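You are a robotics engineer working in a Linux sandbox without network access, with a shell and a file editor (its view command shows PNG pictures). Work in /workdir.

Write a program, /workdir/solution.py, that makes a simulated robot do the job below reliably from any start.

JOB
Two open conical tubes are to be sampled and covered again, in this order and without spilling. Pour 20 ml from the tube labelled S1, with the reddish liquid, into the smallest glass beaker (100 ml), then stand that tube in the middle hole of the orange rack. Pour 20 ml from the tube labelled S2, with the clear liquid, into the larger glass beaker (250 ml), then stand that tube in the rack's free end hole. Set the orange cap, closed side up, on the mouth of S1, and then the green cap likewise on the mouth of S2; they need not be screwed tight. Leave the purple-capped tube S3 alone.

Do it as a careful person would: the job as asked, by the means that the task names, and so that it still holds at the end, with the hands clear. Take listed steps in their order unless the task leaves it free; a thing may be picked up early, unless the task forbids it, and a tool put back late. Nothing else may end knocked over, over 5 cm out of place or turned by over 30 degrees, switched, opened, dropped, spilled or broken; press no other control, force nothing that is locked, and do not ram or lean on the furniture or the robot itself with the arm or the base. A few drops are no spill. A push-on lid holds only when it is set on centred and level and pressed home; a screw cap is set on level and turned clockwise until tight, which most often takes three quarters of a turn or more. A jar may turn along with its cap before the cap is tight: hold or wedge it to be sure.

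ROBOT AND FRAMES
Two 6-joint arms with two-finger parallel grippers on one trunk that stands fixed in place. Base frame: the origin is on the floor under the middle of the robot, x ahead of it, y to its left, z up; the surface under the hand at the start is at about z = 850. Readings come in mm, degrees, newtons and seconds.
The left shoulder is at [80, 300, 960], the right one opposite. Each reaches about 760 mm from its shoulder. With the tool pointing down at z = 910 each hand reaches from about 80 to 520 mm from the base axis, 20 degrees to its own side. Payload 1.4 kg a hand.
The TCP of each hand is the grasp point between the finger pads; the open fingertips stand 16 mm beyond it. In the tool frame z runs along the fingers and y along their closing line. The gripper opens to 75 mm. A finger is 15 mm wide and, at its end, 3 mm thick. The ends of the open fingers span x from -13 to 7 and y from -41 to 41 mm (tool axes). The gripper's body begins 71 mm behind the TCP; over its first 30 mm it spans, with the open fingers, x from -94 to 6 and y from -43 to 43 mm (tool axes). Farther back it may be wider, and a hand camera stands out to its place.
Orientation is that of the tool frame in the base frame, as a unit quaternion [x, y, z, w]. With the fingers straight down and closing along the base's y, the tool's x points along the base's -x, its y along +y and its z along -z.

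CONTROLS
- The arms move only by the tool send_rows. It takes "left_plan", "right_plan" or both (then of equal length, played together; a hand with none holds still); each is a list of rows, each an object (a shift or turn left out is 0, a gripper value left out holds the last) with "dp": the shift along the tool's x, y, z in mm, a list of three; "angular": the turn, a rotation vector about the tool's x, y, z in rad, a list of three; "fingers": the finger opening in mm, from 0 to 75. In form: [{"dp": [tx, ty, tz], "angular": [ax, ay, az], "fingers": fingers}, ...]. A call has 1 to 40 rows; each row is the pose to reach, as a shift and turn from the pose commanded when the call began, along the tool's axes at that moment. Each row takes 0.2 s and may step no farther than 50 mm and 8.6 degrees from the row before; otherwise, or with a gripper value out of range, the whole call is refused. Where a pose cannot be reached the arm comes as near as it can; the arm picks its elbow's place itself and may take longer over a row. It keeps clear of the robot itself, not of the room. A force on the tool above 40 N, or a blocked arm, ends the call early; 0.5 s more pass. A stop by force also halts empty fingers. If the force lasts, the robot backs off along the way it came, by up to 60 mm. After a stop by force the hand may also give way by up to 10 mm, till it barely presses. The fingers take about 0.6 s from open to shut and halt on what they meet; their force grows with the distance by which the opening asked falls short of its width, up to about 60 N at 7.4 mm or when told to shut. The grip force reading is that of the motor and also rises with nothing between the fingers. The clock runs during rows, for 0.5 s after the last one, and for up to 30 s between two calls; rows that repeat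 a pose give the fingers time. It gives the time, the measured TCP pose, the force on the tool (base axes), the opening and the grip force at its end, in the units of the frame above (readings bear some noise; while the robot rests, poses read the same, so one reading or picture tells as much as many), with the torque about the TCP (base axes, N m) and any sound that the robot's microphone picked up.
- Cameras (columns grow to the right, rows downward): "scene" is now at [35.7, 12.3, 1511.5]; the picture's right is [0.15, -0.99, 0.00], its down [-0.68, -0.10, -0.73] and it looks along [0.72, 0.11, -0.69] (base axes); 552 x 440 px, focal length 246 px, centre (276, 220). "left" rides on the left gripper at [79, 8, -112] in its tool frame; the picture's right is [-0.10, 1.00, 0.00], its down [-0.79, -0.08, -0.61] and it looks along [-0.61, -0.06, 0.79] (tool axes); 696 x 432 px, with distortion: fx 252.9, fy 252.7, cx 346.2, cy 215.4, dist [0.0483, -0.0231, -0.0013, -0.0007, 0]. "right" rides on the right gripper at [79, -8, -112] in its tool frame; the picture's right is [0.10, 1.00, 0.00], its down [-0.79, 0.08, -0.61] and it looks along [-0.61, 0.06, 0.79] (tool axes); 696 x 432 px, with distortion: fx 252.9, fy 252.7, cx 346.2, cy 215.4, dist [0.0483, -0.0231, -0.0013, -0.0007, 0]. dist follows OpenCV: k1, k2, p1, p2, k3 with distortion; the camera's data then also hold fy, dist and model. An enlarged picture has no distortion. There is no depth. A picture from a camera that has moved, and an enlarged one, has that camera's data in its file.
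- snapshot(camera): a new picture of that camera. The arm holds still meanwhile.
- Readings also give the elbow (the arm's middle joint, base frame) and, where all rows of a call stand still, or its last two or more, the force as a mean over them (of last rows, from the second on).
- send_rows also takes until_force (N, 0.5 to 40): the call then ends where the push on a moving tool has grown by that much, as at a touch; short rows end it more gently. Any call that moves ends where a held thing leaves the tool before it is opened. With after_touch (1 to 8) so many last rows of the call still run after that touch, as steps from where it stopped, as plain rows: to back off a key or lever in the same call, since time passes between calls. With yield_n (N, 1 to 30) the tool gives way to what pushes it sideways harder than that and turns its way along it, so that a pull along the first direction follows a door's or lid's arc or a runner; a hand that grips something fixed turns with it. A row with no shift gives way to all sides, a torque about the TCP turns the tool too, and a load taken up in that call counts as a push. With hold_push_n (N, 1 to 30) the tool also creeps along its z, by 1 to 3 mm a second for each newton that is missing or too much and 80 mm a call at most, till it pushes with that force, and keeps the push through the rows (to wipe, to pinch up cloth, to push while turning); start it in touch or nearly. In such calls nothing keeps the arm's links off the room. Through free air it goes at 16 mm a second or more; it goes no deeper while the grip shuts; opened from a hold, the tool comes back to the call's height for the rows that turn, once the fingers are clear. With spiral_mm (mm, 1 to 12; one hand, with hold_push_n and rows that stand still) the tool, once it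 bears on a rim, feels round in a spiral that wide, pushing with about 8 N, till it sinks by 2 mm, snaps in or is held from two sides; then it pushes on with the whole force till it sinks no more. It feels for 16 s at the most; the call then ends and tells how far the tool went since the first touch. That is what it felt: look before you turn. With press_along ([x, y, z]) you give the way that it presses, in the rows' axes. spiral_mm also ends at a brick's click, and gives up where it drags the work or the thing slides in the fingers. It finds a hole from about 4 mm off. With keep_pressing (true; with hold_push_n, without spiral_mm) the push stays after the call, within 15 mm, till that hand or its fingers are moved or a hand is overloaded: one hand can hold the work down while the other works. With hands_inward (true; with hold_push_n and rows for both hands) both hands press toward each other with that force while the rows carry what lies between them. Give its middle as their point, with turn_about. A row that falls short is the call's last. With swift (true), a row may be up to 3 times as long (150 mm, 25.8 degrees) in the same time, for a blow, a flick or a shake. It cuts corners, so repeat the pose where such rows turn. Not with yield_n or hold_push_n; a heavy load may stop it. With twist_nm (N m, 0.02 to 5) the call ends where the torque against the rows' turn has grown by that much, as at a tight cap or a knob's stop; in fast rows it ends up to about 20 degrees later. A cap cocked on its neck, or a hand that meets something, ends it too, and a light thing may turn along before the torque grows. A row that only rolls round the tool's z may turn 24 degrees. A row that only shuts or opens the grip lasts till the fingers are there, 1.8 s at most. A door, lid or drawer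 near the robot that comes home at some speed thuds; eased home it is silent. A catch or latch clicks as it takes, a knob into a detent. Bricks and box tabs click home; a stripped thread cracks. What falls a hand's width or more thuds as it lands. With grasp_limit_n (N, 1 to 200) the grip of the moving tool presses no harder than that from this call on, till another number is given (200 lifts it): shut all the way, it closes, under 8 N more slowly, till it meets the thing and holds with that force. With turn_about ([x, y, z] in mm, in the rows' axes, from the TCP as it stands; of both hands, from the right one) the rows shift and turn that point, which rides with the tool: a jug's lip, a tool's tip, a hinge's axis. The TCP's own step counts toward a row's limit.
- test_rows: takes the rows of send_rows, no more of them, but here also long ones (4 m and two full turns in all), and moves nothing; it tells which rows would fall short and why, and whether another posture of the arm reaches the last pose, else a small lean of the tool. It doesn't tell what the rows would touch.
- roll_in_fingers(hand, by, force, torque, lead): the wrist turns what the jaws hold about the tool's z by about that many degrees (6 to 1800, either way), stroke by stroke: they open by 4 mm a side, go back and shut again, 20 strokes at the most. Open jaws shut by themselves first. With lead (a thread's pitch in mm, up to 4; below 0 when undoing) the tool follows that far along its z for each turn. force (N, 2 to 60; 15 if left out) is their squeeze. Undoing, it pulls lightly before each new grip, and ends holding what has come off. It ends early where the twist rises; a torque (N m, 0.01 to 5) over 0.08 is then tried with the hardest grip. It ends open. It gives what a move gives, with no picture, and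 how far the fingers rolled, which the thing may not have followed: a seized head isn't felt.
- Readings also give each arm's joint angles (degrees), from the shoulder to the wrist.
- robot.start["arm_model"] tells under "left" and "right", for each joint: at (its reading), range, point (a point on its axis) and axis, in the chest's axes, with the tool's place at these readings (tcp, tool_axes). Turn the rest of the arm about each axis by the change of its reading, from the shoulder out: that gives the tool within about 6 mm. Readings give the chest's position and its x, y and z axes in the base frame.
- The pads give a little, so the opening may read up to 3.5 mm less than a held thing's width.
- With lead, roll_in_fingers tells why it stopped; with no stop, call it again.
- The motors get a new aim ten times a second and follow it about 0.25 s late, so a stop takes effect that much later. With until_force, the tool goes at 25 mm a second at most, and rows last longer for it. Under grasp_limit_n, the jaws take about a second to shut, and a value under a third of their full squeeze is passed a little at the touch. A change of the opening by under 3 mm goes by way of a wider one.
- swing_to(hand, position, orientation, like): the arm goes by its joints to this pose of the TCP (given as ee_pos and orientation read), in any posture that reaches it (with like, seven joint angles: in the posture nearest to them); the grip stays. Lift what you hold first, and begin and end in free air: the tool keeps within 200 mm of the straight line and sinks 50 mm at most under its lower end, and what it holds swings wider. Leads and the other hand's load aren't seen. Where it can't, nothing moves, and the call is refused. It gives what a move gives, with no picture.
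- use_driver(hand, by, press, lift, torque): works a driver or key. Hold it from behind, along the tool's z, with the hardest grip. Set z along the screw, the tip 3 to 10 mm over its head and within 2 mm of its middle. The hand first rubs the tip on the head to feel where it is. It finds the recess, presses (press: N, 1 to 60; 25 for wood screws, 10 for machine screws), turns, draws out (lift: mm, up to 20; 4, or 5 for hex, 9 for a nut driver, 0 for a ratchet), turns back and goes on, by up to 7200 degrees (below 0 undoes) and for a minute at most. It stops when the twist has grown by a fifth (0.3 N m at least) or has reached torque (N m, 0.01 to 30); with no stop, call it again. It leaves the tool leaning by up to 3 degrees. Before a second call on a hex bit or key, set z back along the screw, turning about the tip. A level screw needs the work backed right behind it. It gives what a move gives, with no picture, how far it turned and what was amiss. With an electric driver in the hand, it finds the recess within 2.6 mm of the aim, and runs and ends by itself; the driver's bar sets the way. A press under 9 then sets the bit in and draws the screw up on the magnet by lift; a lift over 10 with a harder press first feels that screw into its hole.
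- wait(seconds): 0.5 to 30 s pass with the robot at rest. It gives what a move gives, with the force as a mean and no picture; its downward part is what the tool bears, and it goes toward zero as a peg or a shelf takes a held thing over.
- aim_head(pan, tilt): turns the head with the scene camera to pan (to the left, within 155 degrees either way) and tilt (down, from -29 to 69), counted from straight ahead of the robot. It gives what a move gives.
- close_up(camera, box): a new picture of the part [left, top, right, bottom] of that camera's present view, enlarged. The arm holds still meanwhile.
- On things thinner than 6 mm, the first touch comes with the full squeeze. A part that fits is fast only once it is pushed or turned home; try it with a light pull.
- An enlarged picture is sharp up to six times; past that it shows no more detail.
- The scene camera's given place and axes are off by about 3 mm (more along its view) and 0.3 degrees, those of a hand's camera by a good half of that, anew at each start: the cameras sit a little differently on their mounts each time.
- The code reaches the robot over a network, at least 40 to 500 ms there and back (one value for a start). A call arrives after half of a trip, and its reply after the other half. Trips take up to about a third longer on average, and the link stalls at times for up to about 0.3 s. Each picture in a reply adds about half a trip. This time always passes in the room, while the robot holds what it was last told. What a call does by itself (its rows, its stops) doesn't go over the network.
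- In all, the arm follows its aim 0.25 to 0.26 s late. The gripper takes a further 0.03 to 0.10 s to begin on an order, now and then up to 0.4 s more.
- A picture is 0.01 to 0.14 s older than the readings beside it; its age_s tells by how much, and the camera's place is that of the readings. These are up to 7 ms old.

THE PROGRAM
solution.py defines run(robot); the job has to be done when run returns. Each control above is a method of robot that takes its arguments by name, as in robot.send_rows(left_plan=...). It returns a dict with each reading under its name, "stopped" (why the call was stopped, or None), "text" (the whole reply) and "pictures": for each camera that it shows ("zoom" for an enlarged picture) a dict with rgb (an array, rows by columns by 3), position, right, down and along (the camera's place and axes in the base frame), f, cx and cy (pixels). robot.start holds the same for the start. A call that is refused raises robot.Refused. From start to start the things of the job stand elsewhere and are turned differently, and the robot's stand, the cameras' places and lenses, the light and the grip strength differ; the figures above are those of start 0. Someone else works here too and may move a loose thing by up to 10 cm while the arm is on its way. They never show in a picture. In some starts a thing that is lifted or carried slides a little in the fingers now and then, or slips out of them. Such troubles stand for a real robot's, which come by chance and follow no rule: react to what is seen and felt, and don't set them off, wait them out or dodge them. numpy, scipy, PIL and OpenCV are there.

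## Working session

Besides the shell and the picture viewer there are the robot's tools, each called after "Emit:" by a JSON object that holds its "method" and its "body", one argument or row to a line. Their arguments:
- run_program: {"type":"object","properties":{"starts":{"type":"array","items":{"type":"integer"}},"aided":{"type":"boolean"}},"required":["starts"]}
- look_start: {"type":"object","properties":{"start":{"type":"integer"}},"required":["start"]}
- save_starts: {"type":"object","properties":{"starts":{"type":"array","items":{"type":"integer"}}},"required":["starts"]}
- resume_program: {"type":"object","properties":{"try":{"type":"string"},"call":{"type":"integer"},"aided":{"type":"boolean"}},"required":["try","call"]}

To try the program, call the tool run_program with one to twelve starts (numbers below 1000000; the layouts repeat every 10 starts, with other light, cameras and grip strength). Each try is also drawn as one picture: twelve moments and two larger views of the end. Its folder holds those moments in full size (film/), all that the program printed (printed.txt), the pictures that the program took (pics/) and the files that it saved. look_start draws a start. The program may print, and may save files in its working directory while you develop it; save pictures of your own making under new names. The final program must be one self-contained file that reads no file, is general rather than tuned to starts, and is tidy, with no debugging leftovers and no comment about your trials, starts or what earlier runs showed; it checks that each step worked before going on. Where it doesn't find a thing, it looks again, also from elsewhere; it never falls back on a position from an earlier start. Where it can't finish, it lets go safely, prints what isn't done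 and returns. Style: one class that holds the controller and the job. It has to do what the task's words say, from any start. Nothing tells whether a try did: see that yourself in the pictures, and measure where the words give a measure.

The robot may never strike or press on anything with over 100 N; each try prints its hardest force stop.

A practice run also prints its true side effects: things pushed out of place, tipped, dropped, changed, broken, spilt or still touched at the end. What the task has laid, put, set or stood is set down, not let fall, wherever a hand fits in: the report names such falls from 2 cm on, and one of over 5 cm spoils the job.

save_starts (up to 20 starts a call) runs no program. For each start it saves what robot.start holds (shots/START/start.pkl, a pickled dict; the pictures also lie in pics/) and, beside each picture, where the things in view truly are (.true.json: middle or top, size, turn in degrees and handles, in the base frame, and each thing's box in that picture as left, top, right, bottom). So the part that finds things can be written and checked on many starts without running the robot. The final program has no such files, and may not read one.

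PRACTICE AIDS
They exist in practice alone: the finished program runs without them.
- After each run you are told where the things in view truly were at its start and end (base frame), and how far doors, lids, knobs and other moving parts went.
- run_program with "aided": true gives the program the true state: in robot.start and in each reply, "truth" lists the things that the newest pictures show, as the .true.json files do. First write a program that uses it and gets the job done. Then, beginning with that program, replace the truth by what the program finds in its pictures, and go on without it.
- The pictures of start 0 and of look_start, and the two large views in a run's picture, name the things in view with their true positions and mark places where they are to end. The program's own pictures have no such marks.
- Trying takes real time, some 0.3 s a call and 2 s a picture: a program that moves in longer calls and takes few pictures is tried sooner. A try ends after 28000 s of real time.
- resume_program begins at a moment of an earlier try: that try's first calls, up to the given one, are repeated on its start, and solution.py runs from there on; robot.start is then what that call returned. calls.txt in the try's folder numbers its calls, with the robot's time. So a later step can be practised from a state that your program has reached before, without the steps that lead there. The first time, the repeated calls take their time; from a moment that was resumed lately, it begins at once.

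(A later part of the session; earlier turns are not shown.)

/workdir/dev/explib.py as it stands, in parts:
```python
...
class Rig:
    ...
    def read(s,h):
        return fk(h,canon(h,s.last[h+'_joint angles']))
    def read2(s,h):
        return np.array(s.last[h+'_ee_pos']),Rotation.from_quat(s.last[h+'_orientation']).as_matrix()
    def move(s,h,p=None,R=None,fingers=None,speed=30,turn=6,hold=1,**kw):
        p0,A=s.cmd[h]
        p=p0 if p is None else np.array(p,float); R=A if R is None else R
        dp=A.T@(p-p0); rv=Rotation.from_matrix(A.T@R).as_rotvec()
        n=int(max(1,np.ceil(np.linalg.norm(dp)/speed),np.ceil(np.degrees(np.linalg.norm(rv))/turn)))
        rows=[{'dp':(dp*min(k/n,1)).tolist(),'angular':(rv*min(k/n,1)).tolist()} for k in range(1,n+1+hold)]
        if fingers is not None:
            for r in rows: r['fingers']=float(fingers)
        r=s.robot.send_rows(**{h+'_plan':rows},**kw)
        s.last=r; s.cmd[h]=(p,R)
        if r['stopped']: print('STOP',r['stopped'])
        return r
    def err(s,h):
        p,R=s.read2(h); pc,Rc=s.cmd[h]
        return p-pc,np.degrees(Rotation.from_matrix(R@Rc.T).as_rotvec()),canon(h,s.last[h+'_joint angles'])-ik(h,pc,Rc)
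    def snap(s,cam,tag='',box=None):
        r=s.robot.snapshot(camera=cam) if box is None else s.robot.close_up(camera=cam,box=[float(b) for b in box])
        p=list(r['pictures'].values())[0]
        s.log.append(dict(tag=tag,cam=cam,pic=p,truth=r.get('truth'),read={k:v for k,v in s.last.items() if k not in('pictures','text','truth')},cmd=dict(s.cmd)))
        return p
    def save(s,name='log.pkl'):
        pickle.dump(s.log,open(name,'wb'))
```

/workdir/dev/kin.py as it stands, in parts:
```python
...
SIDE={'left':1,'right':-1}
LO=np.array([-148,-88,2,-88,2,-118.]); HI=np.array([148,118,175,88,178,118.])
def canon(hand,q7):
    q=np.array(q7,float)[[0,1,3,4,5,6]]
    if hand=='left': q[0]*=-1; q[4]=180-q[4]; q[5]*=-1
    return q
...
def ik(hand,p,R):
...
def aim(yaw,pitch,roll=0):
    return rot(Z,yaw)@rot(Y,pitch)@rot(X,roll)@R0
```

```bash
cd /workdir; d=$(ls -d runs/* | tail -1); cat $d/printed.txt; ls $d/pics | wc -l
```

```text
[ 398.  -303.5  884.8] [ 397.6 -303.1  884.5] [-0.3 26.7 93.3 59.7 90.5 -0.3] [399.6 300.  885.4] [399.5 299.8 885.5] [ 0.2 26.7 93.1 59.6 90.5  0.3]
time: 1.0
left_ee_pos: [399.5, 300.0, 885.5]
left_orientation: [0.001, 1.0, -0.005, 0.005]
left_wrist_force: [-0.2, -0.8, 0.2]
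left_mean force: [0.47, -0.01, -0.07]
left_wrist_torque: [0.02, 0.02, -0.01]
left_grip_width: 75.0
left_grasp_force: 0.0
left_joint angles: [-0.2, 26.7, 0.0, 93.1, 59.6, 89.5, -0.3]
left_elbow: [196.0, 300.0, 1195.9]
right_ee_pos: [397.7, -303.3, 884.5]
right_orientation: [0.0, 1.0, -0.005, 0.002]
right_wrist_force: [0.5, -0.1, 0.1]
right_mean force: [0.15, -0.27, -0.18]
right_wrist_torque: [-0.01, 0.01, 0.0]
right_grip_width: 75.0
right_grasp_force: 0.0
right_joint angles: [-0.3, 26.7, 0.0, 93.3, 59.7, 90.5, -0.3]
right_elbow: [199.5, -300.5, 1194.0]
right joints allow a turn about the tool's z of: [120.0, -120.0]
chest position: [0.0, -0.1, 960.0]
chest axes: [[1.0, 0.0, 0.0], [0.0, 1.0, 0.0], [0.0, 0.0, 1.0]]
head pan, tilt: [8.6, 43.3] dict_keys([])
hold [-0.3  0.2 -0.3] [-0.1  0.1  0. ] [-0. -0.  0.  0.  0. -0.]
up [ -0.2  -1.6 -24.6] [ 0.  -0.  -0.1] [-0.3 -2.   8.8 -6.9  0.  -0.1]
pitch [ -0.2  -0.1 -26.3] [ 0.   0.3 -0.1] [ 0.   0.4  5.4 -5.6  0.   0.1]
wait [ -0.3  -0.2 -26.4] [ 0.   0.3 -0.1] [-0.1  0.4  5.4 -5.6  0.   0.1]
0 2 [ 420.3 -300.1  993.8] [ -1.7  -0.1 -26.2] [ 0.   0.2 -0.1] [ 0.   0.   5.9 -5.7  0.   0.1] [1.2, 0.7, 1.1] 8.5
0 2 [ 421.3 -300.3  994.1] [ -2.7  -0.3 -25.9] [ 0.  -0.  -0.1] [-0.1 -0.4  6.3 -5.9  0.   0.1] [-1.1, 0.4, 0.7] 9.5
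0 2 [ 422.3 -300.1  992. ] [ -3.7  -0.1 -28. ] [ 0.   0.2 -0.1] [-0.1 -0.4  6.6 -6.   0.   0.1] [-2.8, 0.6, -1.0] 10.4
0 2 [ 423.1 -300.2  990.1] [ -4.9  -0.2 -29.9] [ 0.   0.5 -0.1] [ 0.  -0.4  6.9 -6.1  0.   0.1] [-3.3, -0.3, -2.1] 11.4
0 2 [ 425.3 -300.6  992.2] [ -4.7  -0.6 -27.8] [ 0.   0.2 -0.1] [-0.1 -0.5  6.6 -6.  -0.1  0.1] [-3.0, 0.4, -2.3] 12.4
0 -2 [ 425.3 -300.6  992.3] [ -2.7  -0.6 -27.7] [ 0.   0.2 -0.1] [-0.1 -0.1  6.3 -6.  -0.1  0.1] [-0.8, 0.3, -0.4] 13.4
0 -2 [ 425.2 -300.6  992.4] [ -0.8  -0.6 -27.6] [ 0.   0.2 -0.1] [-0.1  0.3  5.9 -6.  -0.1  0.1] [1.7, 0.2, 1.4] 14.4
0 -2 [ 425.4 -301.   992.5] [  1.4  -1.  -27.5] [ 0.1  0.1 -0.2] [-0.2  0.7  5.6 -6.1 -0.1  0.1] [3.2, 1.4, 0.8] 15.3
0 -2 [ 423.3 -300.3  992.2] [  1.3  -0.3 -27.8] [ 0.   0.1 -0.1] [-0.1  0.6  5.7 -6.2  0.   0.1] [2.8, 0.4, 1.1] 16.3
0 -2 [ 420.6 -300.6  993.3] [  0.6  -0.6 -26.7] [ 0.  -0.1 -0.1] [-0.1  0.3  5.8 -6.3  0.   0. ] [1.1, 0.0, -0.2] 17.3
0 -2 [ 420.1 -300.1  993.5] [  2.1  -0.1 -26.5] [ 0.  -0.2 -0.1] [ 0.   0.6  5.6 -6.4  0.   0.1] [2.5, -0.8, 1.3] 18.3
0 -2 [ 418.6 -300.6  994.5] [  2.6  -0.6 -25.5] [ 0.  -0.3 -0.1] [-0.1  0.5  5.6 -6.5  0.   0.1] [3.7, -0.5, 0.2] 19.3
0 -2 [ 416.6 -300.5  994.2] [  2.6  -0.5 -25.8] [ 0.  -0.4 -0.1] [-0.1  0.6  5.6 -6.6  0.   0.1] [2.9, 0.8, 0.1] 20.3
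1 2 [ 416.4 -299.   993.9] [  2.4  -1.  -26.1] [ 0.1 -0.3  0. ] [-0.2  0.6  5.7 -6.6 -0.3 -0.2] [3.0, -1.2, 0.6] 21.3
1 2 [ 416.6 -295.5  993.8] [  2.6   0.5 -26.2] [ 0.1 -0.3  0.3] [-0.1  0.6  5.7 -6.6 -0.3 -0.1] [3.2, -0.9, 0.5] 22.3
1 2 [ 416.2 -293.2  993.7] [  2.2   0.8 -26.3] [ 0.1 -0.3  0.3] [ 0.   0.6  5.7 -6.5 -0.2 -0.1] [2.2, -0.7, -0.2] 23.3
1 2 [ 416.3 -290.5  993.6] [  2.3   1.5 -26.4] [ 0.2 -0.3  0.2] [ 0.2  0.5  5.7 -6.5 -0.2 -0. ] [1.5, -0.7, 0.5] 24.2
1 2 [ 416.2 -289.   993.7] [  2.2   1.  -26.3] [ 0.2 -0.3  0.2] [ 0.1  0.5  5.7 -6.5 -0.3 -0.1] [2.5, -0.8, -0.4] 25.2
1 -2 [ 416.3 -290.4  993.7] [  2.3   1.6 -26.3] [ 0.2 -0.3  0.1] [ 0.2  0.5  5.7 -6.5 -0.1  0.2] [2.9, 1.3, -0.1] 26.2
1 -2 [ 416.4 -291.2  993.8] [  2.4   2.8 -26.2] [ 0.3 -0.3 -0. ] [ 0.5  0.6  5.7 -6.5  0.2  0.5] [0.8, 1.1, -0.2] 27.2
1 -2 [ 416.1 -294.3  993.7] [  2.1   1.7 -26.3] [ 0.1 -0.3 -0.3] [ 0.4  0.6  5.7 -6.5  0.5  0.6] [2.3, 1.0, 1.9] 28.2
1 -2 [ 416.1 -296.2  993.5] [  2.1   1.8 -26.5] [ 0.  -0.3 -0.4] [ 0.5  0.6  5.7 -6.5  0.5  0.7] [2.7, 1.3, 0.2] 29.2
1 -2 [ 416.1 -298.6  993.7] [  2.1   1.4 -26.3] [ 0.  -0.3 -0.4] [ 0.4  0.6  5.7 -6.5  0.5  0.6] [2.2, 1.4, -0.1] 30.1
1 -2 [ 416.  -300.8  993.6] [  2.    1.2 -26.4] [ 0.  -0.2 -0.4] [ 0.4  0.6  5.7 -6.5  0.5  0.6] [2.2, 1.2, 0.1] 31.1
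1 -2 [ 416.  -303.2  993.6] [  2.    0.8 -26.4] [-0.  -0.2 -0.5] [ 0.4  0.5  5.7 -6.5  0.5  0.5] [2.4, 1.0, 0.8] 32.1
1 -2 [ 416.  -304.4  993.8] [  2.    1.6 -26.2] [ 0.1 -0.3 -0.5] [ 0.5  0.5  5.7 -6.5  0.6  0.7] [3.2, 0.5, 0.7] 33.1
2 2 [ 414.8 -304.2  993. ] [  0.8   1.8 -29. ] [ 0.   0.1 -0.4] [ 0.5  0.5  6.2 -6.5  0.6  0.6] [2.0, 0.9, -1.1] 34.0
2 2 [ 413.1 -305.2  992.2] [ -0.9   0.8 -31.8] [ 0.   0.6 -0.4] [ 0.3  0.4  6.5 -6.5  0.4  0.5] [0.1, 1.5, -2.0] 35.0
2 2 [ 412.1 -305.1  992.9] [ -1.9   0.9 -33.1] [ 0.   0.6 -0.4] [ 0.3  0.3  7.  -6.6  0.4  0.5] [0.8, 0.9, -2.8] 36.0
2 2 [ 412.7 -305.   995.7] [ -1.3   1.  -32.3] [ 0.   0.5 -0.4] [ 0.3  0.3  6.9 -6.6  0.4  0.5] [0.4, -0.1, -1.7] 37.0
2 2 [ 413.7 -305.   998.4] [ -0.3   1.  -31.6] [ 0.   0.4 -0.4] [ 0.3  0.3  6.7 -6.6  0.4  0.5] [-0.3, 1.1, -2.6] 38.0
2 -2 [ 413.6 -305.   998.4] [ -0.4   1.  -29.6] [ 0.   0.4 -0.4] [ 0.3  0.3  6.3 -6.2  0.4  0.5] [1.6, 1.1, 0.0] 39.0
2 -2 [ 413.6 -305.5  998.4] [ -0.4   0.5 -27.6] [ 0.   0.4 -0.4] [ 0.2  0.3  5.8 -5.7  0.3  0.4] [1.8, -0.2, 0.5] 39.9
2 -2 [ 413.2 -305.6  997.9] [ -0.8   0.4 -26.1] [ 0.   0.3 -0.4] [ 0.2  0.1  5.6 -5.6  0.3  0.4] [2.8, 1.0, 1.2] 40.9
2 -2 [ 412.9 -305.5  995.7] [ -1.1   0.5 -26.3] [ 0.   0.3 -0.4] [ 0.2  0.2  5.7 -5.5  0.3  0.4] [2.6, 0.9, 1.4] 41.9
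2 -2 [ 412.8 -305.5  993.6] [ -1.2   0.5 -26.4] [ 0.   0.3 -0.4] [ 0.2  0.2  5.7 -5.6  0.3  0.4] [2.1, 0.8, 0.9] 42.9
2 -2 [ 413.3 -305.3  991.8] [ -0.7   0.7 -26.2] [ 0.   0.1 -0.4] [ 0.2  0.2  5.8 -5.8  0.3  0.4] [1.9, 0.1, 2.4] 43.8
2 -2 [ 412.8 -305.5  989.7] [ -1.2   0.5 -26.3] [ 0.1  0.2 -0.3] [ 0.2  0.2  5.7 -5.8  0.3  0.4] [1.2, 1.2, 1.5] 44.8
2 -2 [ 412.9 -305.4  989.3] [ -1.1   0.6 -24.7] [ 0.1  0.1 -0.3] [ 0.2  0.2  5.5 -5.4  0.3  0.4] [1.9, 0.8, 1.3] 45.8
roll 1 [ 413.3 -305.2  988.5] [ -0.7   0.8 -25.5] [-0.3 -0.   0. ] [ 0.3  0.2  5.7 -5.9  0.4  0. ] 0.0
roll 1 [ 413.8 -304.7  988.7] [ -0.2   1.3 -25.3] [-0.2 -0.2  0.2] [ 0.3  0.2  5.7 -6.   0.2 -0.1] 0.8
roll 1 [ 413.8 -303.9  988.5] [ -0.2   2.1 -25.5] [-0.3 -0.2  0.3] [ 0.5  0.3  5.7 -6.   0.3 -0. ] 1.7
roll 1 [ 414.  -304.4  988.5] [  0.    1.6 -25.5] [-0.4 -0.1  0.2] [ 0.4  0.3  5.6 -6.   0.4 -0.2] 2.4
roll 1 [ 414.  -303.9  988.6] [  0.    2.1 -25.4] [-0.5 -0.2  0.3] [ 0.6  0.3  5.6 -6.   0.5 -0.2] 3.3
roll 1 [ 414.  -304.4  988.6] [  0.    1.6 -25.4] [-0.4 -0.2  0.4] [ 0.4  0.3  5.6 -6.   0.3 -0.3] 4.1
roll -1 [ 414.  -304.4  988.6] [  0.    1.6 -25.4] [ 0.3 -0.1 -0.2] [ 0.2  0.3  5.6 -6.   0.2  0.6] 4.1
roll -1 [ 414.  -304.5  988.5] [  0.    1.5 -25.5] [ 0.4 -0.1 -0.3] [ 0.1  0.2  5.7 -6.   0.1  0.7] 3.3
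roll -1 [ 413.7 -305.2  988.4] [ -0.3   0.8 -25.6] [ 0.4 -0.1 -0.3] [ 0.1  0.2  5.8 -6.  -0.   0.5] 2.2
roll -1 [ 413.9 -306.1  988.7] [ -0.1  -0.1 -25.3] [ 0.4 -0.2 -0.2] [-0.1  0.2  5.8 -6.  -0.2  0.3] 1.2
roll -1 [ 413.9 -306.1  988.6] [ -0.1  -0.1 -25.4] [ 0.4 -0.2 -0.2] [-0.2  0.2  5.8 -6.  -0.3  0.3] 0.3
roll -1 [ 413.8 -306.5  988.6] [ -0.2  -0.5 -25.4] [ 0.5 -0.2 -0.3] [-0.3  0.2  5.8 -6.  -0.3  0.3] -0.6
roll -1 [ 413.9 -306.   988.6] [ -0.1   0.  -25.4] [ 0.3 -0.1 -0.4] [-0.1  0.2  5.8 -6.  -0.1  0.4] -1.4
6
```

```bash
cd /workdir; cat > dev/e2.py <<'E'
def run(robot):
    g=Rig(robot)
    for h,sp in (('right',10),('left',30)):
        p=g.cmd[h][0].copy()
        for dz in (10,30,60,150,60,150,250,150,60):
            g.move(h,p+[0,0,dz],speed=sp); print(h,dz,g.read2(h)[0],*g.err(h),g.last[h+'_wrist_force'],g.last['time'])
        s=SIDE[h]
        g.move(h,p+[0,0,200])
        for P,R in (([420,300*s,1080],aim(0,45)),([620,300*s,1080],aim(0,45)),([620,150*s,1080],aim(-15*s,45)),([620,150*s,1080],aim(-15*s,45,80)),([400,150*s,1080],aim(-25*s,45)),([300,300*s,1080],aim(0,60))):
            g.move(h,P,R); print(h,P,*g.err(h),g.last[h+'_wrist_force'],g.last['time'])
E
cat dev/kin.py dev/explib.py dev/e2.py > solution.py
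```

```text
(no output)
```

Emit:
{"method": "run_program", "body": {
  "starts": [0]
}}

```text
start 0: the program crashed; ended at 12 s after 7 calls; force stops 0; side effects: none; picture: runs/005_start0/film.png
truly, at the start (base frame, mm): sample tube middle [608.0, -211.0, 906.0], turned -131.0 degrees; beaker middle [658.0, -113.0, 886.0], turned 34.0 degrees; tube rack hole 3 top [430.0, -50.0, 854.0], turned -90.0 degrees; sample tube middle [548.0, 138.0, 906.0], turned -178.0 degrees; beaker middle [541.0, 11.0, 898.0], turned -131.0 degrees; tube rack hole 1 top [430.0, 34.0, 854.0], turned -90.0 degrees; tube cap middle [460.0, 130.0, 856.0], turned -90.0 degrees; tube cap middle [480.0, 200.0, 856.0], turned -90.0 degrees; sample tube middle [430.0, -134.0, 910.0], turned -90.0 degrees; tube cap middle [430.0, -134.0, 964.0], turned -90.0 degrees; tube rack middle [430.0, -50.0, 877.0], turned -90.0 degrees; tip drawer middle [575.0, 450.0, 716.0], slid to 0.0 (shut 0.0, open 380.0); sponge middle [750.0, -290.0, 866.0]; lab cleaner bottle trigger middle [743.0, -395.0, 1030.0], turned to -0.0 degrees (shut 0.0, open 20.0); pipette stand middle [740.0, 450.0, 959.0], turned -90.0 degrees; hand pipette middle [740.0, 450.0, 985.0], turned -90.0 degrees
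truly, at the end (base frame, mm): sample tube middle [608.0, -211.0, 906.0], turned -131.0 degrees; beaker middle [658.0, -113.0, 886.0], turned 34.0 degrees; tube rack hole 3 top [430.0, -50.0, 854.0], turned -90.0 degrees; sample tube middle [548.0, 138.0, 906.0], turned -178.0 degrees; beaker middle [541.0, 11.0, 898.0], turned -131.0 degrees; tube rack hole 1 top [430.0, 34.0, 854.0], turned -90.0 degrees; tube cap middle [460.0, 130.0, 856.0], turned -90.0 degrees; tube cap middle [480.0, 200.0, 856.0], turned -90.0 degrees; tube cap middle [430.0, -134.0, 964.0], turned -90.0 degrees; sample tube middle [430.0, -134.0, 910.0], turned -90.0 degrees; tip drawer middle [575.0, 450.0, 716.0], slid to 0.0 (shut 0.0, open 380.0); tube rack middle [430.0, -50.0, 877.0], turned -90.0 degrees; lab cleaner bottle trigger middle [743.0, -395.0, 1030.0], turned to -0.0 degrees (shut 0.0, open 20.0); sponge middle [750.0, -290.0, 866.0]; pipette stand middle [740.0, 450.0, 959.0], turned -90.0 degrees; hand pipette middle [740.0, 450.0, 985.0], turned -90.0 degrees
truly, parts that move: tip drawer slides from 0 (shut) to 380 (open) mm: 0 at the start, 0 to 0 on the way, 0 at the end; lab cleaner bottle trigger turns from 0 (shut) to 20 (open) degrees: -0 at the start, -0 to -0 on the way, -0 at the end
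right 10 [ 394.9 -303.9  889.2] [-3.1 -0.4 -5.6] [ 0.   1.  -0.1] [-0.1  0.6  0.6 -0.3  0.  -0. ] [-0.6, -0.5, -2.5] 1.0
right 30 [ 394.9 -304.1  908.8] [-3.1 -0.6 -6. ] [ 0.   1.1 -0.1] [-0.1  0.6  0.7 -0.2  0.  -0. ] [0.4, 0.7, -1.8] 2.2
right 60 [ 396.4 -303.9  940.2] [-1.6 -0.4 -4.6] [ 0.   1.1 -0. ] [-0.1  0.7  0.3  0.1  0.  -0. ] [-2.1, 0.4, -1.9] 3.6
right 150 [ 395.4 -304.  1010.2] [ -2.6  -0.5 -24.6] [ 0. -0.  0.] [-0.1 -2.6  9.7 -7.1  0.  -0.1] [-3.8, -1.1, -2.1] 5.5
right 60 [ 396.3 -303.8  921.7] [ -1.7  -0.3 -23.1] [0.  0.1 0. ] [-0.1  0.2  5.  -5.1  0.  -0. ] [3.5, 0.0, 2.3] 8.1
right 150 [ 397.2 -303.9 1011. ] [ -0.8  -0.4 -23.8] [ 0.  -0.4  0. ] [-0.1 -2.5  9.2 -7.1  0.  -0.1] [-5.0, 0.5, -2.0] 10.7
Traceback (most recent call last):
  File "solution.py", line 76, in run
    g.move(h,p+[0,0,dz],speed=sp); print(h,dz,g.read2(h)[0],*g.err(h),g.last[h+'_wrist_force'],g.last['time'])
                                                             ~~~~~^^^
  File "solution.py", line 63, in err
    return p-pc,np.degrees(Rotation.from_matrix(R@Rc.T).as_rotvec()),canon(h,s.last[h+'_joint angles'])-ik(h,pc,Rc)
                                                                     ~~~~~~~~~~~~~~~~~~~~~~~~~~~~~~~~~~^~~~~~~~~~~~
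TypeError: unsupported operand type(s) for -: 'float' and 'NoneType'
```

```bash
cd /workdir; python3 - <<'E'
import re
s=open('dev/explib.py').read()
s=s.replace("        r=s.robot.send_rows(","""        for k in range(1,n+1):
            q=ik(h,p0+A@dp*k/n,A@Rotation.from_rotvec(rv*k/n).as_matrix())
            if q is None or (q<LO).any() or (q>HI).any(): print('LIMIT',h,p,k,n,q); return None
        r=s.robot.send_rows(""")
s=s.replace("if r['stopped']: print('STOP',r['stopped'])","if r['stopped'] or 'short' in r['text']: print('STOP',r['stopped'],r['text'][:300])")
open('dev/explib.py','w').write(s)
E
cat > dev/e3.py <<'E'
def run(robot):
    g=Rig(robot)
    robot.aim_head(pan=0,tilt=48)
    T=robot.start['truth']
    rack=np.array([t for t in T if t['name']=='tube rack'][0]['centre'])
    for h in SIDE:
        g.snap(h,'start')
        g.move(h,g.cmd[h][0]+[0,0,80]); g.move(h,[380,330*SIDE[h],1050],aim(0,55))
    for h in SIDE:
        s=SIDE[h]
        def go(P,dyaw,pitch,roll):
            P=np.array(P,float)
            yaw=np.degrees(np.arctan2(P[1]-300*s,P[0]-60))+dyaw
            if g.move(h,P,aim(yaw,pitch,roll),hold=2) is None: return
            print(h,P,dyaw,pitch,roll,*g.err(h),canon(h,g.last[h+'_joint angles']))
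            g.snap(h,f'{P} {dyaw} {pitch} {roll}')
        y=rack[1]+(-40 if h=='right' else 60)
        x=rack[0]
        go([x-60,y-s*-60,1050],0,60,0)
        go([x-60,y,1040],0,75,0)
        go([x-60,y,1040],0,60,40)
        go([x-60,y,1040],0,60,-40)
        go([x-60,y,1040],30,60,0)
        go([x-60,y,1040],-30,60,0)
        go([x,y,1040],0,60,0)
        g.snap('scene',box=[184,150,368,296])
        go([x,y,1040],0,45,0)
        go([x-100,y,1040],0,45,0)
        go([x-100,y,1060],0,35,0)
        go([x-60,y,1080],0,45,80)
        g.snap('scene',box=[184,150,368,296])
        go([x-60,y,1080],0,45,-80)
        go([x-60,y,1080],0,45,0)
        go([x-150,y+s*100,1000],0,60,0)
        go([x-150,y+s*100,920],0,60,0)
        go([x-150,y+s*100,920],0,75,0)
        go([x-150,y+s*100,1040],0,60,0)
        g.move(h,[380,330*SIDE[h],1050],aim(0,55))
    g.save()
E
cat dev/kin.py dev/explib.py dev/e3.py > solution.py
```

```text
(no output)
```

Emit:
{"method": "run_program", "body": {
  "starts": [0,1,7],
  "aided": true
}}

```text
start 0: the program ran to its end; ended at 104 s after 81 calls; force stops 0; side effects: none; picture: runs/006_start0/film.png
truly, at the start (base frame, mm): sample tube middle [608.0, -211.0, 906.0], turned -131.0 degrees; beaker middle [658.0, -113.0, 886.0], turned 34.0 degrees; tube rack hole 3 top [430.0, -50.0, 854.0], turned -90.0 degrees; sample tube middle [548.0, 138.0, 906.0], turned -178.0 degrees; beaker middle [541.0, 11.0, 898.0], turned -131.0 degrees; tube rack hole 1 top [430.0, 34.0, 854.0], turned -90.0 degrees; tube cap middle [460.0, 130.0, 856.0], turned -90.0 degrees; tube cap middle [480.0, 200.0, 856.0], turned -90.0 degrees; sample tube middle [430.0, -134.0, 910.0], turned -90.0 degrees; tube cap middle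 [430.0, -134.0, 964.0], turned -90.0 degrees; tube rack middle [430.0, -50.0, 877.0], turned -90.0 degrees; tip drawer middle [575.0, 450.0, 716.0], slid to 0.0 (shut 0.0, open 380.0); sponge middle [750.0, -290.0, 866.0]; lab cleaner bottle trigger middle [743.0, -395.0, 1030.0], turned to -0.0 degrees (shut 0.0, open 20.0); pipette stand middle [740.0, 450.0, 959.0], turned -90.0 degrees; hand pipette middle [740.0, 450.0, 985.0], turned -90.0 degrees
truly, at the end (base frame, mm): sample tube middle [608.0, -211.0, 906.0], turned -131.0 degrees; beaker middle [658.0, -113.0, 886.0], turned 34.0 degrees; tube rack hole 3 top [430.0, -50.0, 854.0], turned -90.0 degrees; sample tube middle [548.0, 138.0, 906.0], turned -178.0 degrees; beaker middle [541.0, 11.0, 898.0], turned -131.0 degrees; tube rack hole 1 top [430.0, 34.0, 854.0], turned -90.0 degrees; tube cap middle [460.0, 130.0, 856.0], turned -90.0 degrees; tube cap middle [480.0, 200.0, 856.0], turned -90.0 degrees; tube cap middle [430.0, -134.0, 964.0], turned -90.0 degrees; sample tube middle [430.0, -134.0, 910.0], turned -90.0 degrees; tube rack middle [430.0, -50.0, 877.0], turned -90.0 degrees; lab cleaner bottle trigger middle [743.0, -395.0, 1030.0], turned to -0.0 degrees (shut 0.0, open 20.0); hand pipette middle [740.0, 450.0, 985.0], turned -90.0 degrees; pipette plunger middle [740.0, 450.0, 1096.0], slid to -0.0 (shut 0.0, open 14.0); tip drawer middle [575.0, 450.0, 716.0], slid to 0.0 (shut 0.0, open 380.0); pipette stand middle [740.0, 450.0, 959.0], turned -90.0 degrees
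truly, parts that move: tip drawer slides from 0 (shut) to 380 (open) mm: 0 at the start, 0 to 0 on the way, 0 at the end; lab cleaner bottle trigger turns from 0 (shut) to 20 (open) degrees: -0 at the start, -0 to -0 on the way, -0 at the end; dial turns from 0 (shut) to 355 (open) degrees: 0 at the start, 0 to 0 on the way, 0 at the end; pipette plunger slides from 0 (shut) to 14 (open) mm: -0 at the start, -0 to -0 on the way, -0 at the end
.4  0.2  0.   0.3  0.2] [-40.8   0.9 116.5  47.4  90.3   0.2]
left [ 280.  110. 1040.] 0 60 0 [ 3.1 -2.4 -4. ] [ 0.4  0.2 -0.1] [ 0.   1.1 -0.  -0.6 -0.1  0.1] [-40.8 -11.6 104.4  57.7  89.9   0.1]
right [ 370. -150. 1050.] 0 60 0 [-0.9 -1.3 -2.9] [ 0.1 -0.2  0.2] [-0.2 -0.6  1.4 -1.  -0.3 -0.3] [25.6 -1.4 93.1 58.1 89.7 -0.3]
right [ 370.  -90. 1040.] 0 75 0 [ 0.7 -1.3 -1.3] [ 0.3 -0.2 -0.2] [-0.3 -0.5  0.9 -0.7 -0.2  0. ] [33.8 20.5 65.9 78.3 89.8  0. ]
right [ 370.  -90. 1040.] 0 60 40 [-0.3  1.3 -2.6] [-0.3  0.6  0.6] [ 0.1  0.7 -0.4  0.5 -0.2 -0.3] [29.2  4.2 90.4 56.3 87.3 35.3]
right [ 370.  -90. 1040.] 0 60 -40 [ 0.6  0.1 -2.5] [-0.   0.9 -0.2] [-0.3  0.7 -0.5  0.5 -0.5  0.2] [ 38.9   4.2  90.3  56.3  92.  -35.4]
right [ 370.  -90. 1040.] 30 60 0 [-1.   0.4 -0.1] [-0.1 -0.3  0.3] [ 0.2 -0.4  0.5 -0.4  0.2 -0.2] [ 30.5   7.7  84.4  62.   74.  -30.3]
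right [ 370.  -90. 1040.] -30 60 0 [-0.5 -0.2  0.3] [ 0.3 -0.   0.5] [-0.2 -0.5  0.6 -0.6 -0.5 -0.4] [ 37.8   7.6  84.5  61.8 105.7  29.7]
right [ 430.  -90. 1040.] 0 60 0 [-1.9  1.2  0.4] [-0.1 -0.1 -0.1] [ 0.3 -0.4  0.5 -0.2  0.2  0.3] [29.9 16.8 73.8 59.3 90.2  0.3]
right [ 430.  -90. 1040.] 0 45 0 [ 0.3  1.5 -2.2] [-0.2  0.7 -0.1] [ 0.1  0.7 -0.6  0.6  0.1  0.3] [29.7  4.  95.9 35.8 90.1  0.3]
right [ 330.  -90. 1040.] 0 45 0 [ 3.8 -0.1 -0.9] [ 0.3 -0.2 -0.1] [-0.6  0.4  0.1 -0.7 -0.5 -0.2] [ 37.3 -14.5 112.8  36.4  89.5  -0.2]
right [ 330.  -90. 1060.] 0 35 0 [ 0.4 -0.2 -2.5] [-0.2  0.2  0.1] [-0.1  0.3  0.2 -0.1 -0.1 -0.1] [ 37.8 -22.  119.5  27.9  89.9  -0.1]
right [ 370.  -90. 1080.] 0 45 80 [-2.2 -0.2 -1.3] [-0.4 -0.3  0.2] [ 0.3 -0.5  0.7 -0.3  0.3 -0.2] [ 25.  -12.7 108.   39.9  83.7  73.1]
right [ 370.  -90. 1080.] 0 45 -80 [ 0.5  1.6 -2. ] [ 0.3  0.9 -0.4] [-0.1  0.7 -0.5  0.4 -0.4  0.7] [ 43.4 -11.5 106.8  40.6  96.2 -72.6]
right [ 370.  -90. 1080.] 0 45 0 [-1.3 -0.2  0.1] [-0.2 -0.4  0.1] [ 0.3 -0.3  0.3 -0.1  0.3 -0.3] [34.4 -6.8 97.1 44.6 90.3 -0.3]
right [ 280. -190. 1000.] 0 60 0 [-0.4  2.1  2. ] [ 0.4 -0.4 -0. ] [ 0.5 -0.3 -0.2 -0.1  0.2  0.6] [ 27.1 -24.1 120.9  52.7  90.2   0.6]
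right [ 280. -190.  920.] 0 60 0 [-0.9  0.3  4.3] [ 0.3 -0.3 -0. ] [ 0.2 -0.7 -0.4  0.8  0.2  0.4] [ 26.8 -23.6 138.4  34.9  90.2   0.4]
right [ 280. -190.  920.] 0 75 0 [-2.  -0.3  0.2] [ 0.2  0.1 -0.1] [ 0.  -0.5  0.4  0.1 -0.1  0.1] [ 26.6  -9.1 125.9  48.1  89.9   0.1]
right [ 280. -190. 1040.] 0 60 0 [ 0.1  0.1 -6. ] [-0.1  0.3 -0. ] [ 0.   0.1  1.2 -0.9  0.   0.1] [ 26.6 -22.1 112.1  60.4  90.    0.1]

start 1: the program ran to its end; ended at 107 s after 81 calls; force stops 0; side effects: none; picture: runs/006_start1/film.png
truly, at the start (base frame, mm): sample tube middle [504.0, -146.0, 906.0], turned -13.0 degrees; beaker middle [588.0, -86.0, 886.0], turned -41.0 degrees; tube rack hole 3 top [430.0, 0.0, 854.0], turned -90.0 degrees; sample tube middle [623.0, 158.0, 906.0], turned 54.0 degrees; beaker middle [555.0, 37.0, 898.0], turned 23.0 degrees; tube rack hole 1 top [430.0, 84.0, 854.0], turned -90.0 degrees; tube cap middle [460.0, 180.0, 856.0], turned -90.0 degrees; tube cap middle [480.0, 250.0, 856.0], turned -90.0 degrees; sample tube middle [430.0, -84.0, 910.0], turned -90.0 degrees; tube cap middle [430.0, -84.0, 964.0], turned -90.0 degrees; tube rack middle [430.0, 0.0, 877.0], turned -90.0 degrees; tip drawer middle [575.0, 500.0, 716.0], slid to 0.0 (shut 0.0, open 380.0); sponge middle [750.0, -240.0, 866.0]; lab cleaner bottle trigger middle [743.0, -345.0, 1030.0], turned to -0.0 degrees (shut 0.0, open 20.0); lab cleaner bottle middle [770.0, -360.0, 962.0], turned -30.0 degrees; pipette stand middle [740.0, 500.0, 959.0], turned -90.0 degrees
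truly, at the end (base frame, mm): sample tube middle [504.0, -146.0, 906.0], turned -13.0 degrees; beaker middle [588.0, -86.0, 886.0], turned -41.0 degrees; tube rack hole 3 top [430.0, 0.0, 854.0], turned -90.0 degrees; sample tube middle [623.0, 158.0, 906.0], turned 54.0 degrees; beaker middle [555.0, 37.0, 898.0], turned 23.0 degrees; tube rack hole 1 top [430.0, 84.0, 854.0], turned -90.0 degrees; tube cap middle [460.0, 180.0, 856.0], turned -90.0 degrees; tube cap middle [480.0, 250.0, 856.0], turned -90.0 degrees; tube cap middle [430.0, -84.0, 964.0], turned -90.0 degrees; sample tube middle [430.0, -84.0, 910.0], turned -90.0 degrees; lab cleaner bottle trigger middle [743.0, -345.0, 1030.0], turned to -0.0 degrees (shut 0.0, open 20.0); tube rack middle [430.0, 0.0, 877.0], turned -90.0 degrees; pipette plunger middle [740.0, 500.0, 1096.0], slid to -0.0 (shut 0.0, open 14.0); hand pipette middle [740.0, 500.0, 985.0], turned -90.0 degrees; lab cleaner bottle middle [770.0, -360.0, 962.0], turned -30.0 degrees; sponge middle [750.0, -240.0, 866.0]
truly, parts that move: tip drawer slides from 0 (shut) to 380 (open) mm: 0 at the start, 0 to 0 on the way, 0 at the end; lab cleaner bottle trigger turns from 0 (shut) to 20 (open) degrees: -0 at the start, -0 to -0 on the way, -0 at the end; dial turns from 0 (shut) to 355 (open) degrees: 0 at the start, 0 to 0 on the way, 0 at the end; pipette plunger slides from 0 (shut) to 14 (open) mm: -0 at the start, -0 to -0 on the way, -0 at the end
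0.2 -0.5  0.6 -0.  -0.4  0.1] [-32.7  -5.7 123.2  47.6  89.6   0.1]
left [ 280.  160. 1040.] 0 60 0 [ 0.   0.6 -5. ] [ 0.   0.3 -0.1] [ 0.3 -0.1  1.2 -0.8  0.3  0.3] [-32.2 -19.1 110.1  59.3  90.3   0.3]
right [ 370. -100. 1050.] 0 60 0 [-1.7 -1.8 -0.9] [ 0.2 -0.5  0.1] [-0.  -1.1  1.5 -0.9  0.1 -0.1] [32.8  3.5 87.6 58.4 90.1 -0.1]
right [ 370.  -40. 1040.] 0 75 0 [ 1.  -2.9  1.1] [ 0.2 -0.7 -0.5] [-0.3 -1.1  1.5 -1.   0.3  0.1] [39.7 28.6 53.6 82.2 90.3  0.1]
right [ 370.  -40. 1040.] 0 60 40 [-0.5  1.3 -3.5] [-0.5  0.4  0.5] [ 0.2  0.6 -0.3  0.3  0.  -0.3] [35.6 10.8 83.  56.9 87.7 35.7]
right [ 370.  -40. 1040.] 0 60 -40 [ 1.3  1.1 -3. ] [-0.2  0.6 -0.5] [-0.1  0.9 -0.7  0.4 -0.2  0.4] [ 44.5  11.1  82.6  57.   92.1 -35.6]
right [ 370.  -40. 1040.] 30 60 0 [-1.2 -0.6  0.3] [-0.3 -0.7  0.2] [ 0.3 -0.7  0.9 -0.5  0.6 -0.4] [ 36.8  14.4  76.3  63.3  74.6 -30.2]
right [ 370.  -40. 1040.] -30 60 0 [ 0.3 -1.6 -0.2] [ 0.2 -0.2  0.1] [-0.2 -0.6  1.  -0.8 -0.1 -0.4] [ 43.3  14.5  76.4  63.  105.9  29.4]
right [ 430.  -40. 1040.] 0 60 0 [-2.5 -0.9  0.7] [ 0.2 -0.2 -0.1] [ 0.1 -0.9  1.3 -0.6  0.1  0.3] [35.2 23.1 65.1 61.5 90.1  0.3]
right [ 430.  -40. 1040.] 0 45 0 [ 0.2  0.9 -3.3] [-0.2  0.6 -0.1] [ 0.   0.5 -0.2  0.2 -0.1  0.2] [35.1  9.7 89.8 36.1 89.9  0.2]
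right [ 330.  -40. 1040.] 0 45 0 [ 2.5  3.  -1.1] [ 0.1 -0.2  0.2] [ 0.1  0.7 -0.3 -0.6  0.  -0.1] [ 44.   -7.  106.8  35.1  90.   -0.1]
right [ 330.  -40. 1060.] 0 35 0 [ 1.9  1.3 -1. ] [-0.3  0.4 -0.1] [-0.1  0.8 -0.7  0.4 -0.2  0. ] [ 43.8 -14.2 113.8  25.9  89.8   0. ]
right [ 370.  -40. 1080.] 0 45 80 [-0.7 -0.7 -0.6] [-0.3 -0.7  0.2] [ 0.2 -0.4  0.6 -0.5  0.5 -0.4] [ 31.8  -6.2 102.6  38.6  84.6  73.6]
right [ 370.  -40. 1080.] 0 45 -80 [ 0.9  0.8 -2.1] [-0.1  0.6 -0.2] [-0.1  0.6 -0.4  0.3 -0.1  0.3] [ 48.3  -5.2 101.6  39.4  95.8 -73.7]
right [ 370.  -40. 1080.] 0 45 0 [-1.3 -1.1 -0.3] [-0.3 -0.3  0.2] [ 0.1 -0.4  0.5 -0.1  0.3 -0.4] [40.1 -0.4 91.2 44.2 90.3 -0.4]
right [ 280. -140. 1000.] 0 60 0 [1.7 1.6 1.1] [ 0.2 -0.4 -0.1] [ 0.2  0.1 -0.2 -0.4  0.2  0.2] [ 36.2 -17.9 117.2  50.2  90.2   0.2]
right [ 280. -140.  920.] 0 60 0 [0.9 1.6 1.1] [ 0.1 -0.2 -0.1] [ 0.3  0.1 -0.4 -0.   0.2  0.3] [ 36.3 -16.2 134.2  31.7  90.2   0.3]
right [ 280. -140.  920.] 0 75 0 [-0.8  0.5 -1.1] [-0.  -0.4 -0.1] [ 0.3 -0.3  0.6 -0.5  0.2  0.3] [ 36.3  -3.  120.9  46.9  90.2   0.3]
right [ 280. -140. 1040.] 0 60 0 [ 1.9  1.6 -2.9] [-0.1  0.4 -0.1] [-0.   0.8 -0.  -0.3 -0.1  0.1] [ 36.  -15.9 107.3  59.   89.9   0.1]

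start 7: the program ran to its end; ended at 113 s after 81 calls; force stops 0; side effects: none; picture: runs/006_start7/film.png
truly, at the start (base frame, mm): sample tube middle [531.0, -212.0, 906.0], turned 173.0 degrees; beaker middle [589.0, -108.0, 886.0], turned -177.0 degrees; tube rack hole 3 top [430.0, 0.0, 854.0], turned -90.0 degrees; sample tube middle [541.0, 204.0, 906.0], turned -24.0 degrees; beaker middle [651.0, 91.0, 898.0], turned -77.0 degrees; tube rack hole 1 top [430.0, 84.0, 854.0], turned -90.0 degrees; tube cap middle [460.0, 180.0, 856.0], turned -90.0 degrees; tube cap middle [480.0, 250.0, 856.0], turned -90.0 degrees; sample tube middle [430.0, -84.0, 910.0], turned -90.0 degrees; tube cap middle [430.0, -84.0, 964.0], turned -90.0 degrees; tube rack middle [430.0, 0.0, 877.0], turned -90.0 degrees; tip drawer middle [575.0, 500.0, 716.0], slid to 0.0 (shut 0.0, open 380.0); sponge middle [750.0, -240.0, 866.0]; lab cleaner bottle trigger middle [743.0, -345.0, 1030.0], turned to -0.0 degrees (shut 0.0, open 20.0); lab cleaner bottle middle [770.0, -360.0, 962.0], turned -30.0 degrees; pipette stand middle [740.0, 500.0, 959.0], turned -90.0 degrees
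truly, at the end (base frame, mm): sample tube middle [531.0, -212.0, 906.0], turned 173.0 degrees; beaker middle [589.0, -108.0, 886.0], turned -177.0 degrees; tube rack hole 3 top [430.0, 0.0, 854.0], turned -90.0 degrees; sample tube middle [541.0, 204.0, 906.0], turned -24.0 degrees; beaker middle [651.0, 91.0, 898.0], turned -77.0 degrees; tube rack hole 1 top [430.0, 84.0, 854.0], turned -90.0 degrees; tube cap middle [460.0, 180.0, 856.0], turned -90.0 degrees; tube cap middle [480.0, 250.0, 856.0], turned -90.0 degrees; tube cap middle [430.0, -84.0, 964.0], turned -90.0 degrees; sample tube middle [430.0, -84.0, 910.0], turned -90.0 degrees; lab cleaner bottle trigger middle [743.0, -345.0, 1030.0], turned to -0.0 degrees (shut 0.0, open 20.0); tube rack middle [430.0, 0.0, 877.0], turned -90.0 degrees; hand pipette middle [740.0, 500.0, 985.0], turned -90.0 degrees; pipette plunger middle [740.0, 500.0, 1096.0], slid to -0.0 (shut 0.0, open 14.0); lab cleaner bottle middle [770.0, -360.0, 962.0], turned -30.0 degrees; tip drawer middle [575.0, 500.0, 716.0], slid to 0.0 (shut 0.0, open 380.0)
truly, parts that move: tip drawer slides from 0 (shut) to 380 (open) mm: 0 at the start, 0 to 0 on the way, 0 at the end; lab cleaner bottle trigger turns from 0 (shut) to 20 (open) degrees: -0 at the start, -0 to -0 on the way, -0 at the end; dial turns from 0 (shut) to 355 (open) degrees: 0 at the start, 0 to 0 on the way, 0 at the end; pipette plunger slides from 0 (shut) to 14 (open) mm: -0 at the start, -0 to -0 on the way, -0 at the end
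 -0.4  0.6 -0.4 -0.1 -0. ] [-32.7  -5.6 123.2  47.2  89.9  -0. ]
left [ 280.  160. 1040.] 0 60 0 [-0.6  1.1 -2.5] [ 0.3  0.3 -0.2] [ 0.1  0.   0.4 -0.   0.   0.2] [-32.4 -19.  109.3  60.1  90.    0.2]
right [ 370. -100. 1050.] 0 60 0 [-0.8 -2.4  1.2] [ 0.  -0.1 -0.1] [-0.2 -0.5  0.3  0.1  0.  -0.1] [32.6  4.1 86.4 59.4 90.  -0.1]
right [ 370.  -40. 1040.] 0 75 0 [ 1.9 -3.   3.9] [ 0.1 -0.5 -0.4] [-0.4 -0.1 -0.7  0.4  0.2 -0.2] [39.6 29.6 51.4 83.6 90.2 -0.2]
right [ 370.  -40. 1040.] 0 60 40 [-0.5  1.5 -2.6] [-0.3  0.3  0.5] [ 0.2  0.5 -0.3  0.2 -0.2 -0.3] [35.6 10.7 83.  56.8 87.5 35.7]
right [ 370.  -40. 1040.] 0 60 -40 [ 1.4  0.1 -3.8] [-0.2  0.6 -0.2] [-0.2  0.7 -0.3  0.1 -0.2  0.1] [ 44.4  10.9  83.   56.7  92.1 -35.9]
right [ 370.  -40. 1040.] 30 60 0 [-0.7 -0.4  0.3] [-0.2 -0.5  0.2] [ 0.2 -0.4  0.5 -0.3  0.5 -0.1] [ 36.7  14.7  75.9  63.5  74.5 -29.9]
right [ 370.  -40. 1040.] -30 60 0 [-0.7 -1.2 -0.2] [ 0.2 -0.1  0. ] [-0.1 -0.5  0.7 -0.4 -0.1 -0.1] [ 43.4  14.6  76.1  63.4 105.9  29.7]
right [ 430.  -40. 1040.] 0 60 0 [-1.6 -1.   0.2] [-0.  -0.3 -0.2] [ 0.1 -0.6  1.  -0.5  0.3  0.2] [35.2 23.4 64.8 61.6 90.3  0.2]
right [ 430.  -40. 1040.] 0 45 0 [ 0.   0.5 -2.4] [-0.   0.5 -0.1] [-0.1  0.3 -0.1  0.1 -0.2  0.2] [35.   9.5 89.9 36.  89.8  0.2]
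right [ 330.  -40. 1040.] 0 45 0 [ 3.9  0.7 -0.2] [ 0.1  0.  -0. ] [-0.4  0.6 -0.5 -0.3 -0.4 -0.3] [ 43.5  -7.1 106.6  35.4  89.6  -0.3]
right [ 330.  -40. 1060.] 0 35 0 [ 2.1  0.7 -1.1] [-0.3  0.5 -0. ] [-0.3  0.8 -0.8  0.5 -0.3 -0.1] [ 43.6 -14.2 113.7  26.   89.7  -0.1]
right [ 370.  -40. 1080.] 0 45 80 [-1.8  0.2 -1.2] [-0.3 -0.2  0. ] [ 0.3 -0.3  0.6 -0.3  0.5 -0. ] [ 31.9  -6.1 102.6  38.8  84.6  74. ]
right [ 370.  -40. 1080.] 0 45 -80 [ 1.2 -0.7 -2.6] [-0.   0.7 -0.4] [-0.3  0.5 -0.2  0.3 -0.3  0.3] [ 48.1  -5.3 101.8  39.4  95.6 -73.7]
right [ 370.  -40. 1080.] 0 45 0 [-0.8  0.2 -1.2] [-0.2 -0.3  0.2] [ 0.3 -0.2  0.5 -0.4  0.3 -0.1] [40.3 -0.2 91.2 43.9 90.3 -0.1]
right [ 280. -140. 1000.] 0 60 0 [2.3 2.3 1.8] [ 0.2 -0.6  0.4] [ 0.2  0.2 -0.3 -0.5  0.1 -0.2] [ 36.2 -17.8 117.1  50.1  90.1  -0.2]
right [ 280. -140.  920.] 0 60 0 [-0.1  0.7  2.1] [ 0.2 -0.4  0.1] [ 0.3 -0.5 -0.   0.1  0.2  0.2] [ 36.3 -16.8 134.6  31.8  90.2   0.2]
right [ 280. -140.  920.] 0 75 0 [-2.  -1.1 -1.1] [-0.1 -0.4  0.1] [ 0.3 -0.7  0.9 -0.4  0.4  0.1] [ 36.3  -3.4 121.2  47.   90.4   0.1]
right [ 280. -140. 1040.] 0 60 0 [ 0.7  0.9 -2.6] [-0.1  0.7 -0. ] [-0.2  0.8 -0.1  0.1 -0.4  0. ] [ 35.8 -15.9 107.2  59.4  89.6   0. ]
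```

```bash
cd /workdir; ls runs/006_start0; grep -c LIMIT runs/006_start0/printed.txt; cat > tmp/b.py <<'E'
import pickle,cv2,numpy as np
L=pickle.load(open('runs/006_start0/log.pkl','rb'))
print(len(L),[ (i,e['cam']) for i,e in enumerate(L) if e['cam']=='scene'])
ims=[]
for i in (2,3,4,8,10,12,13,17,20,27,28,30):
    e=L[i]; im=e['pic']['rgb'][:,:,::-1].copy(); cv2.putText(im,f"{i} {e['cam']} {e['tag']}",(4,16),0,0.55,(255,0,255),2); ims.append(cv2.resize(im,(696,432)))
m=np.vstack([np.hstack(ims[k:k+3]) for k in (0,3,6,9)])
cv2.imwrite('tmp/m.png',cv2.resize(m,None,fx=.8,fy=.8,interpolation=cv2.INTER_AREA))
E
python3 tmp/b.py
```

```text
calls.txt
film
film.png
log.pkl
pics
printed.txt
solution.py
0
40 [(9, 'scene'), (14, 'scene'), (28, 'scene'), (33, 'scene')]
```

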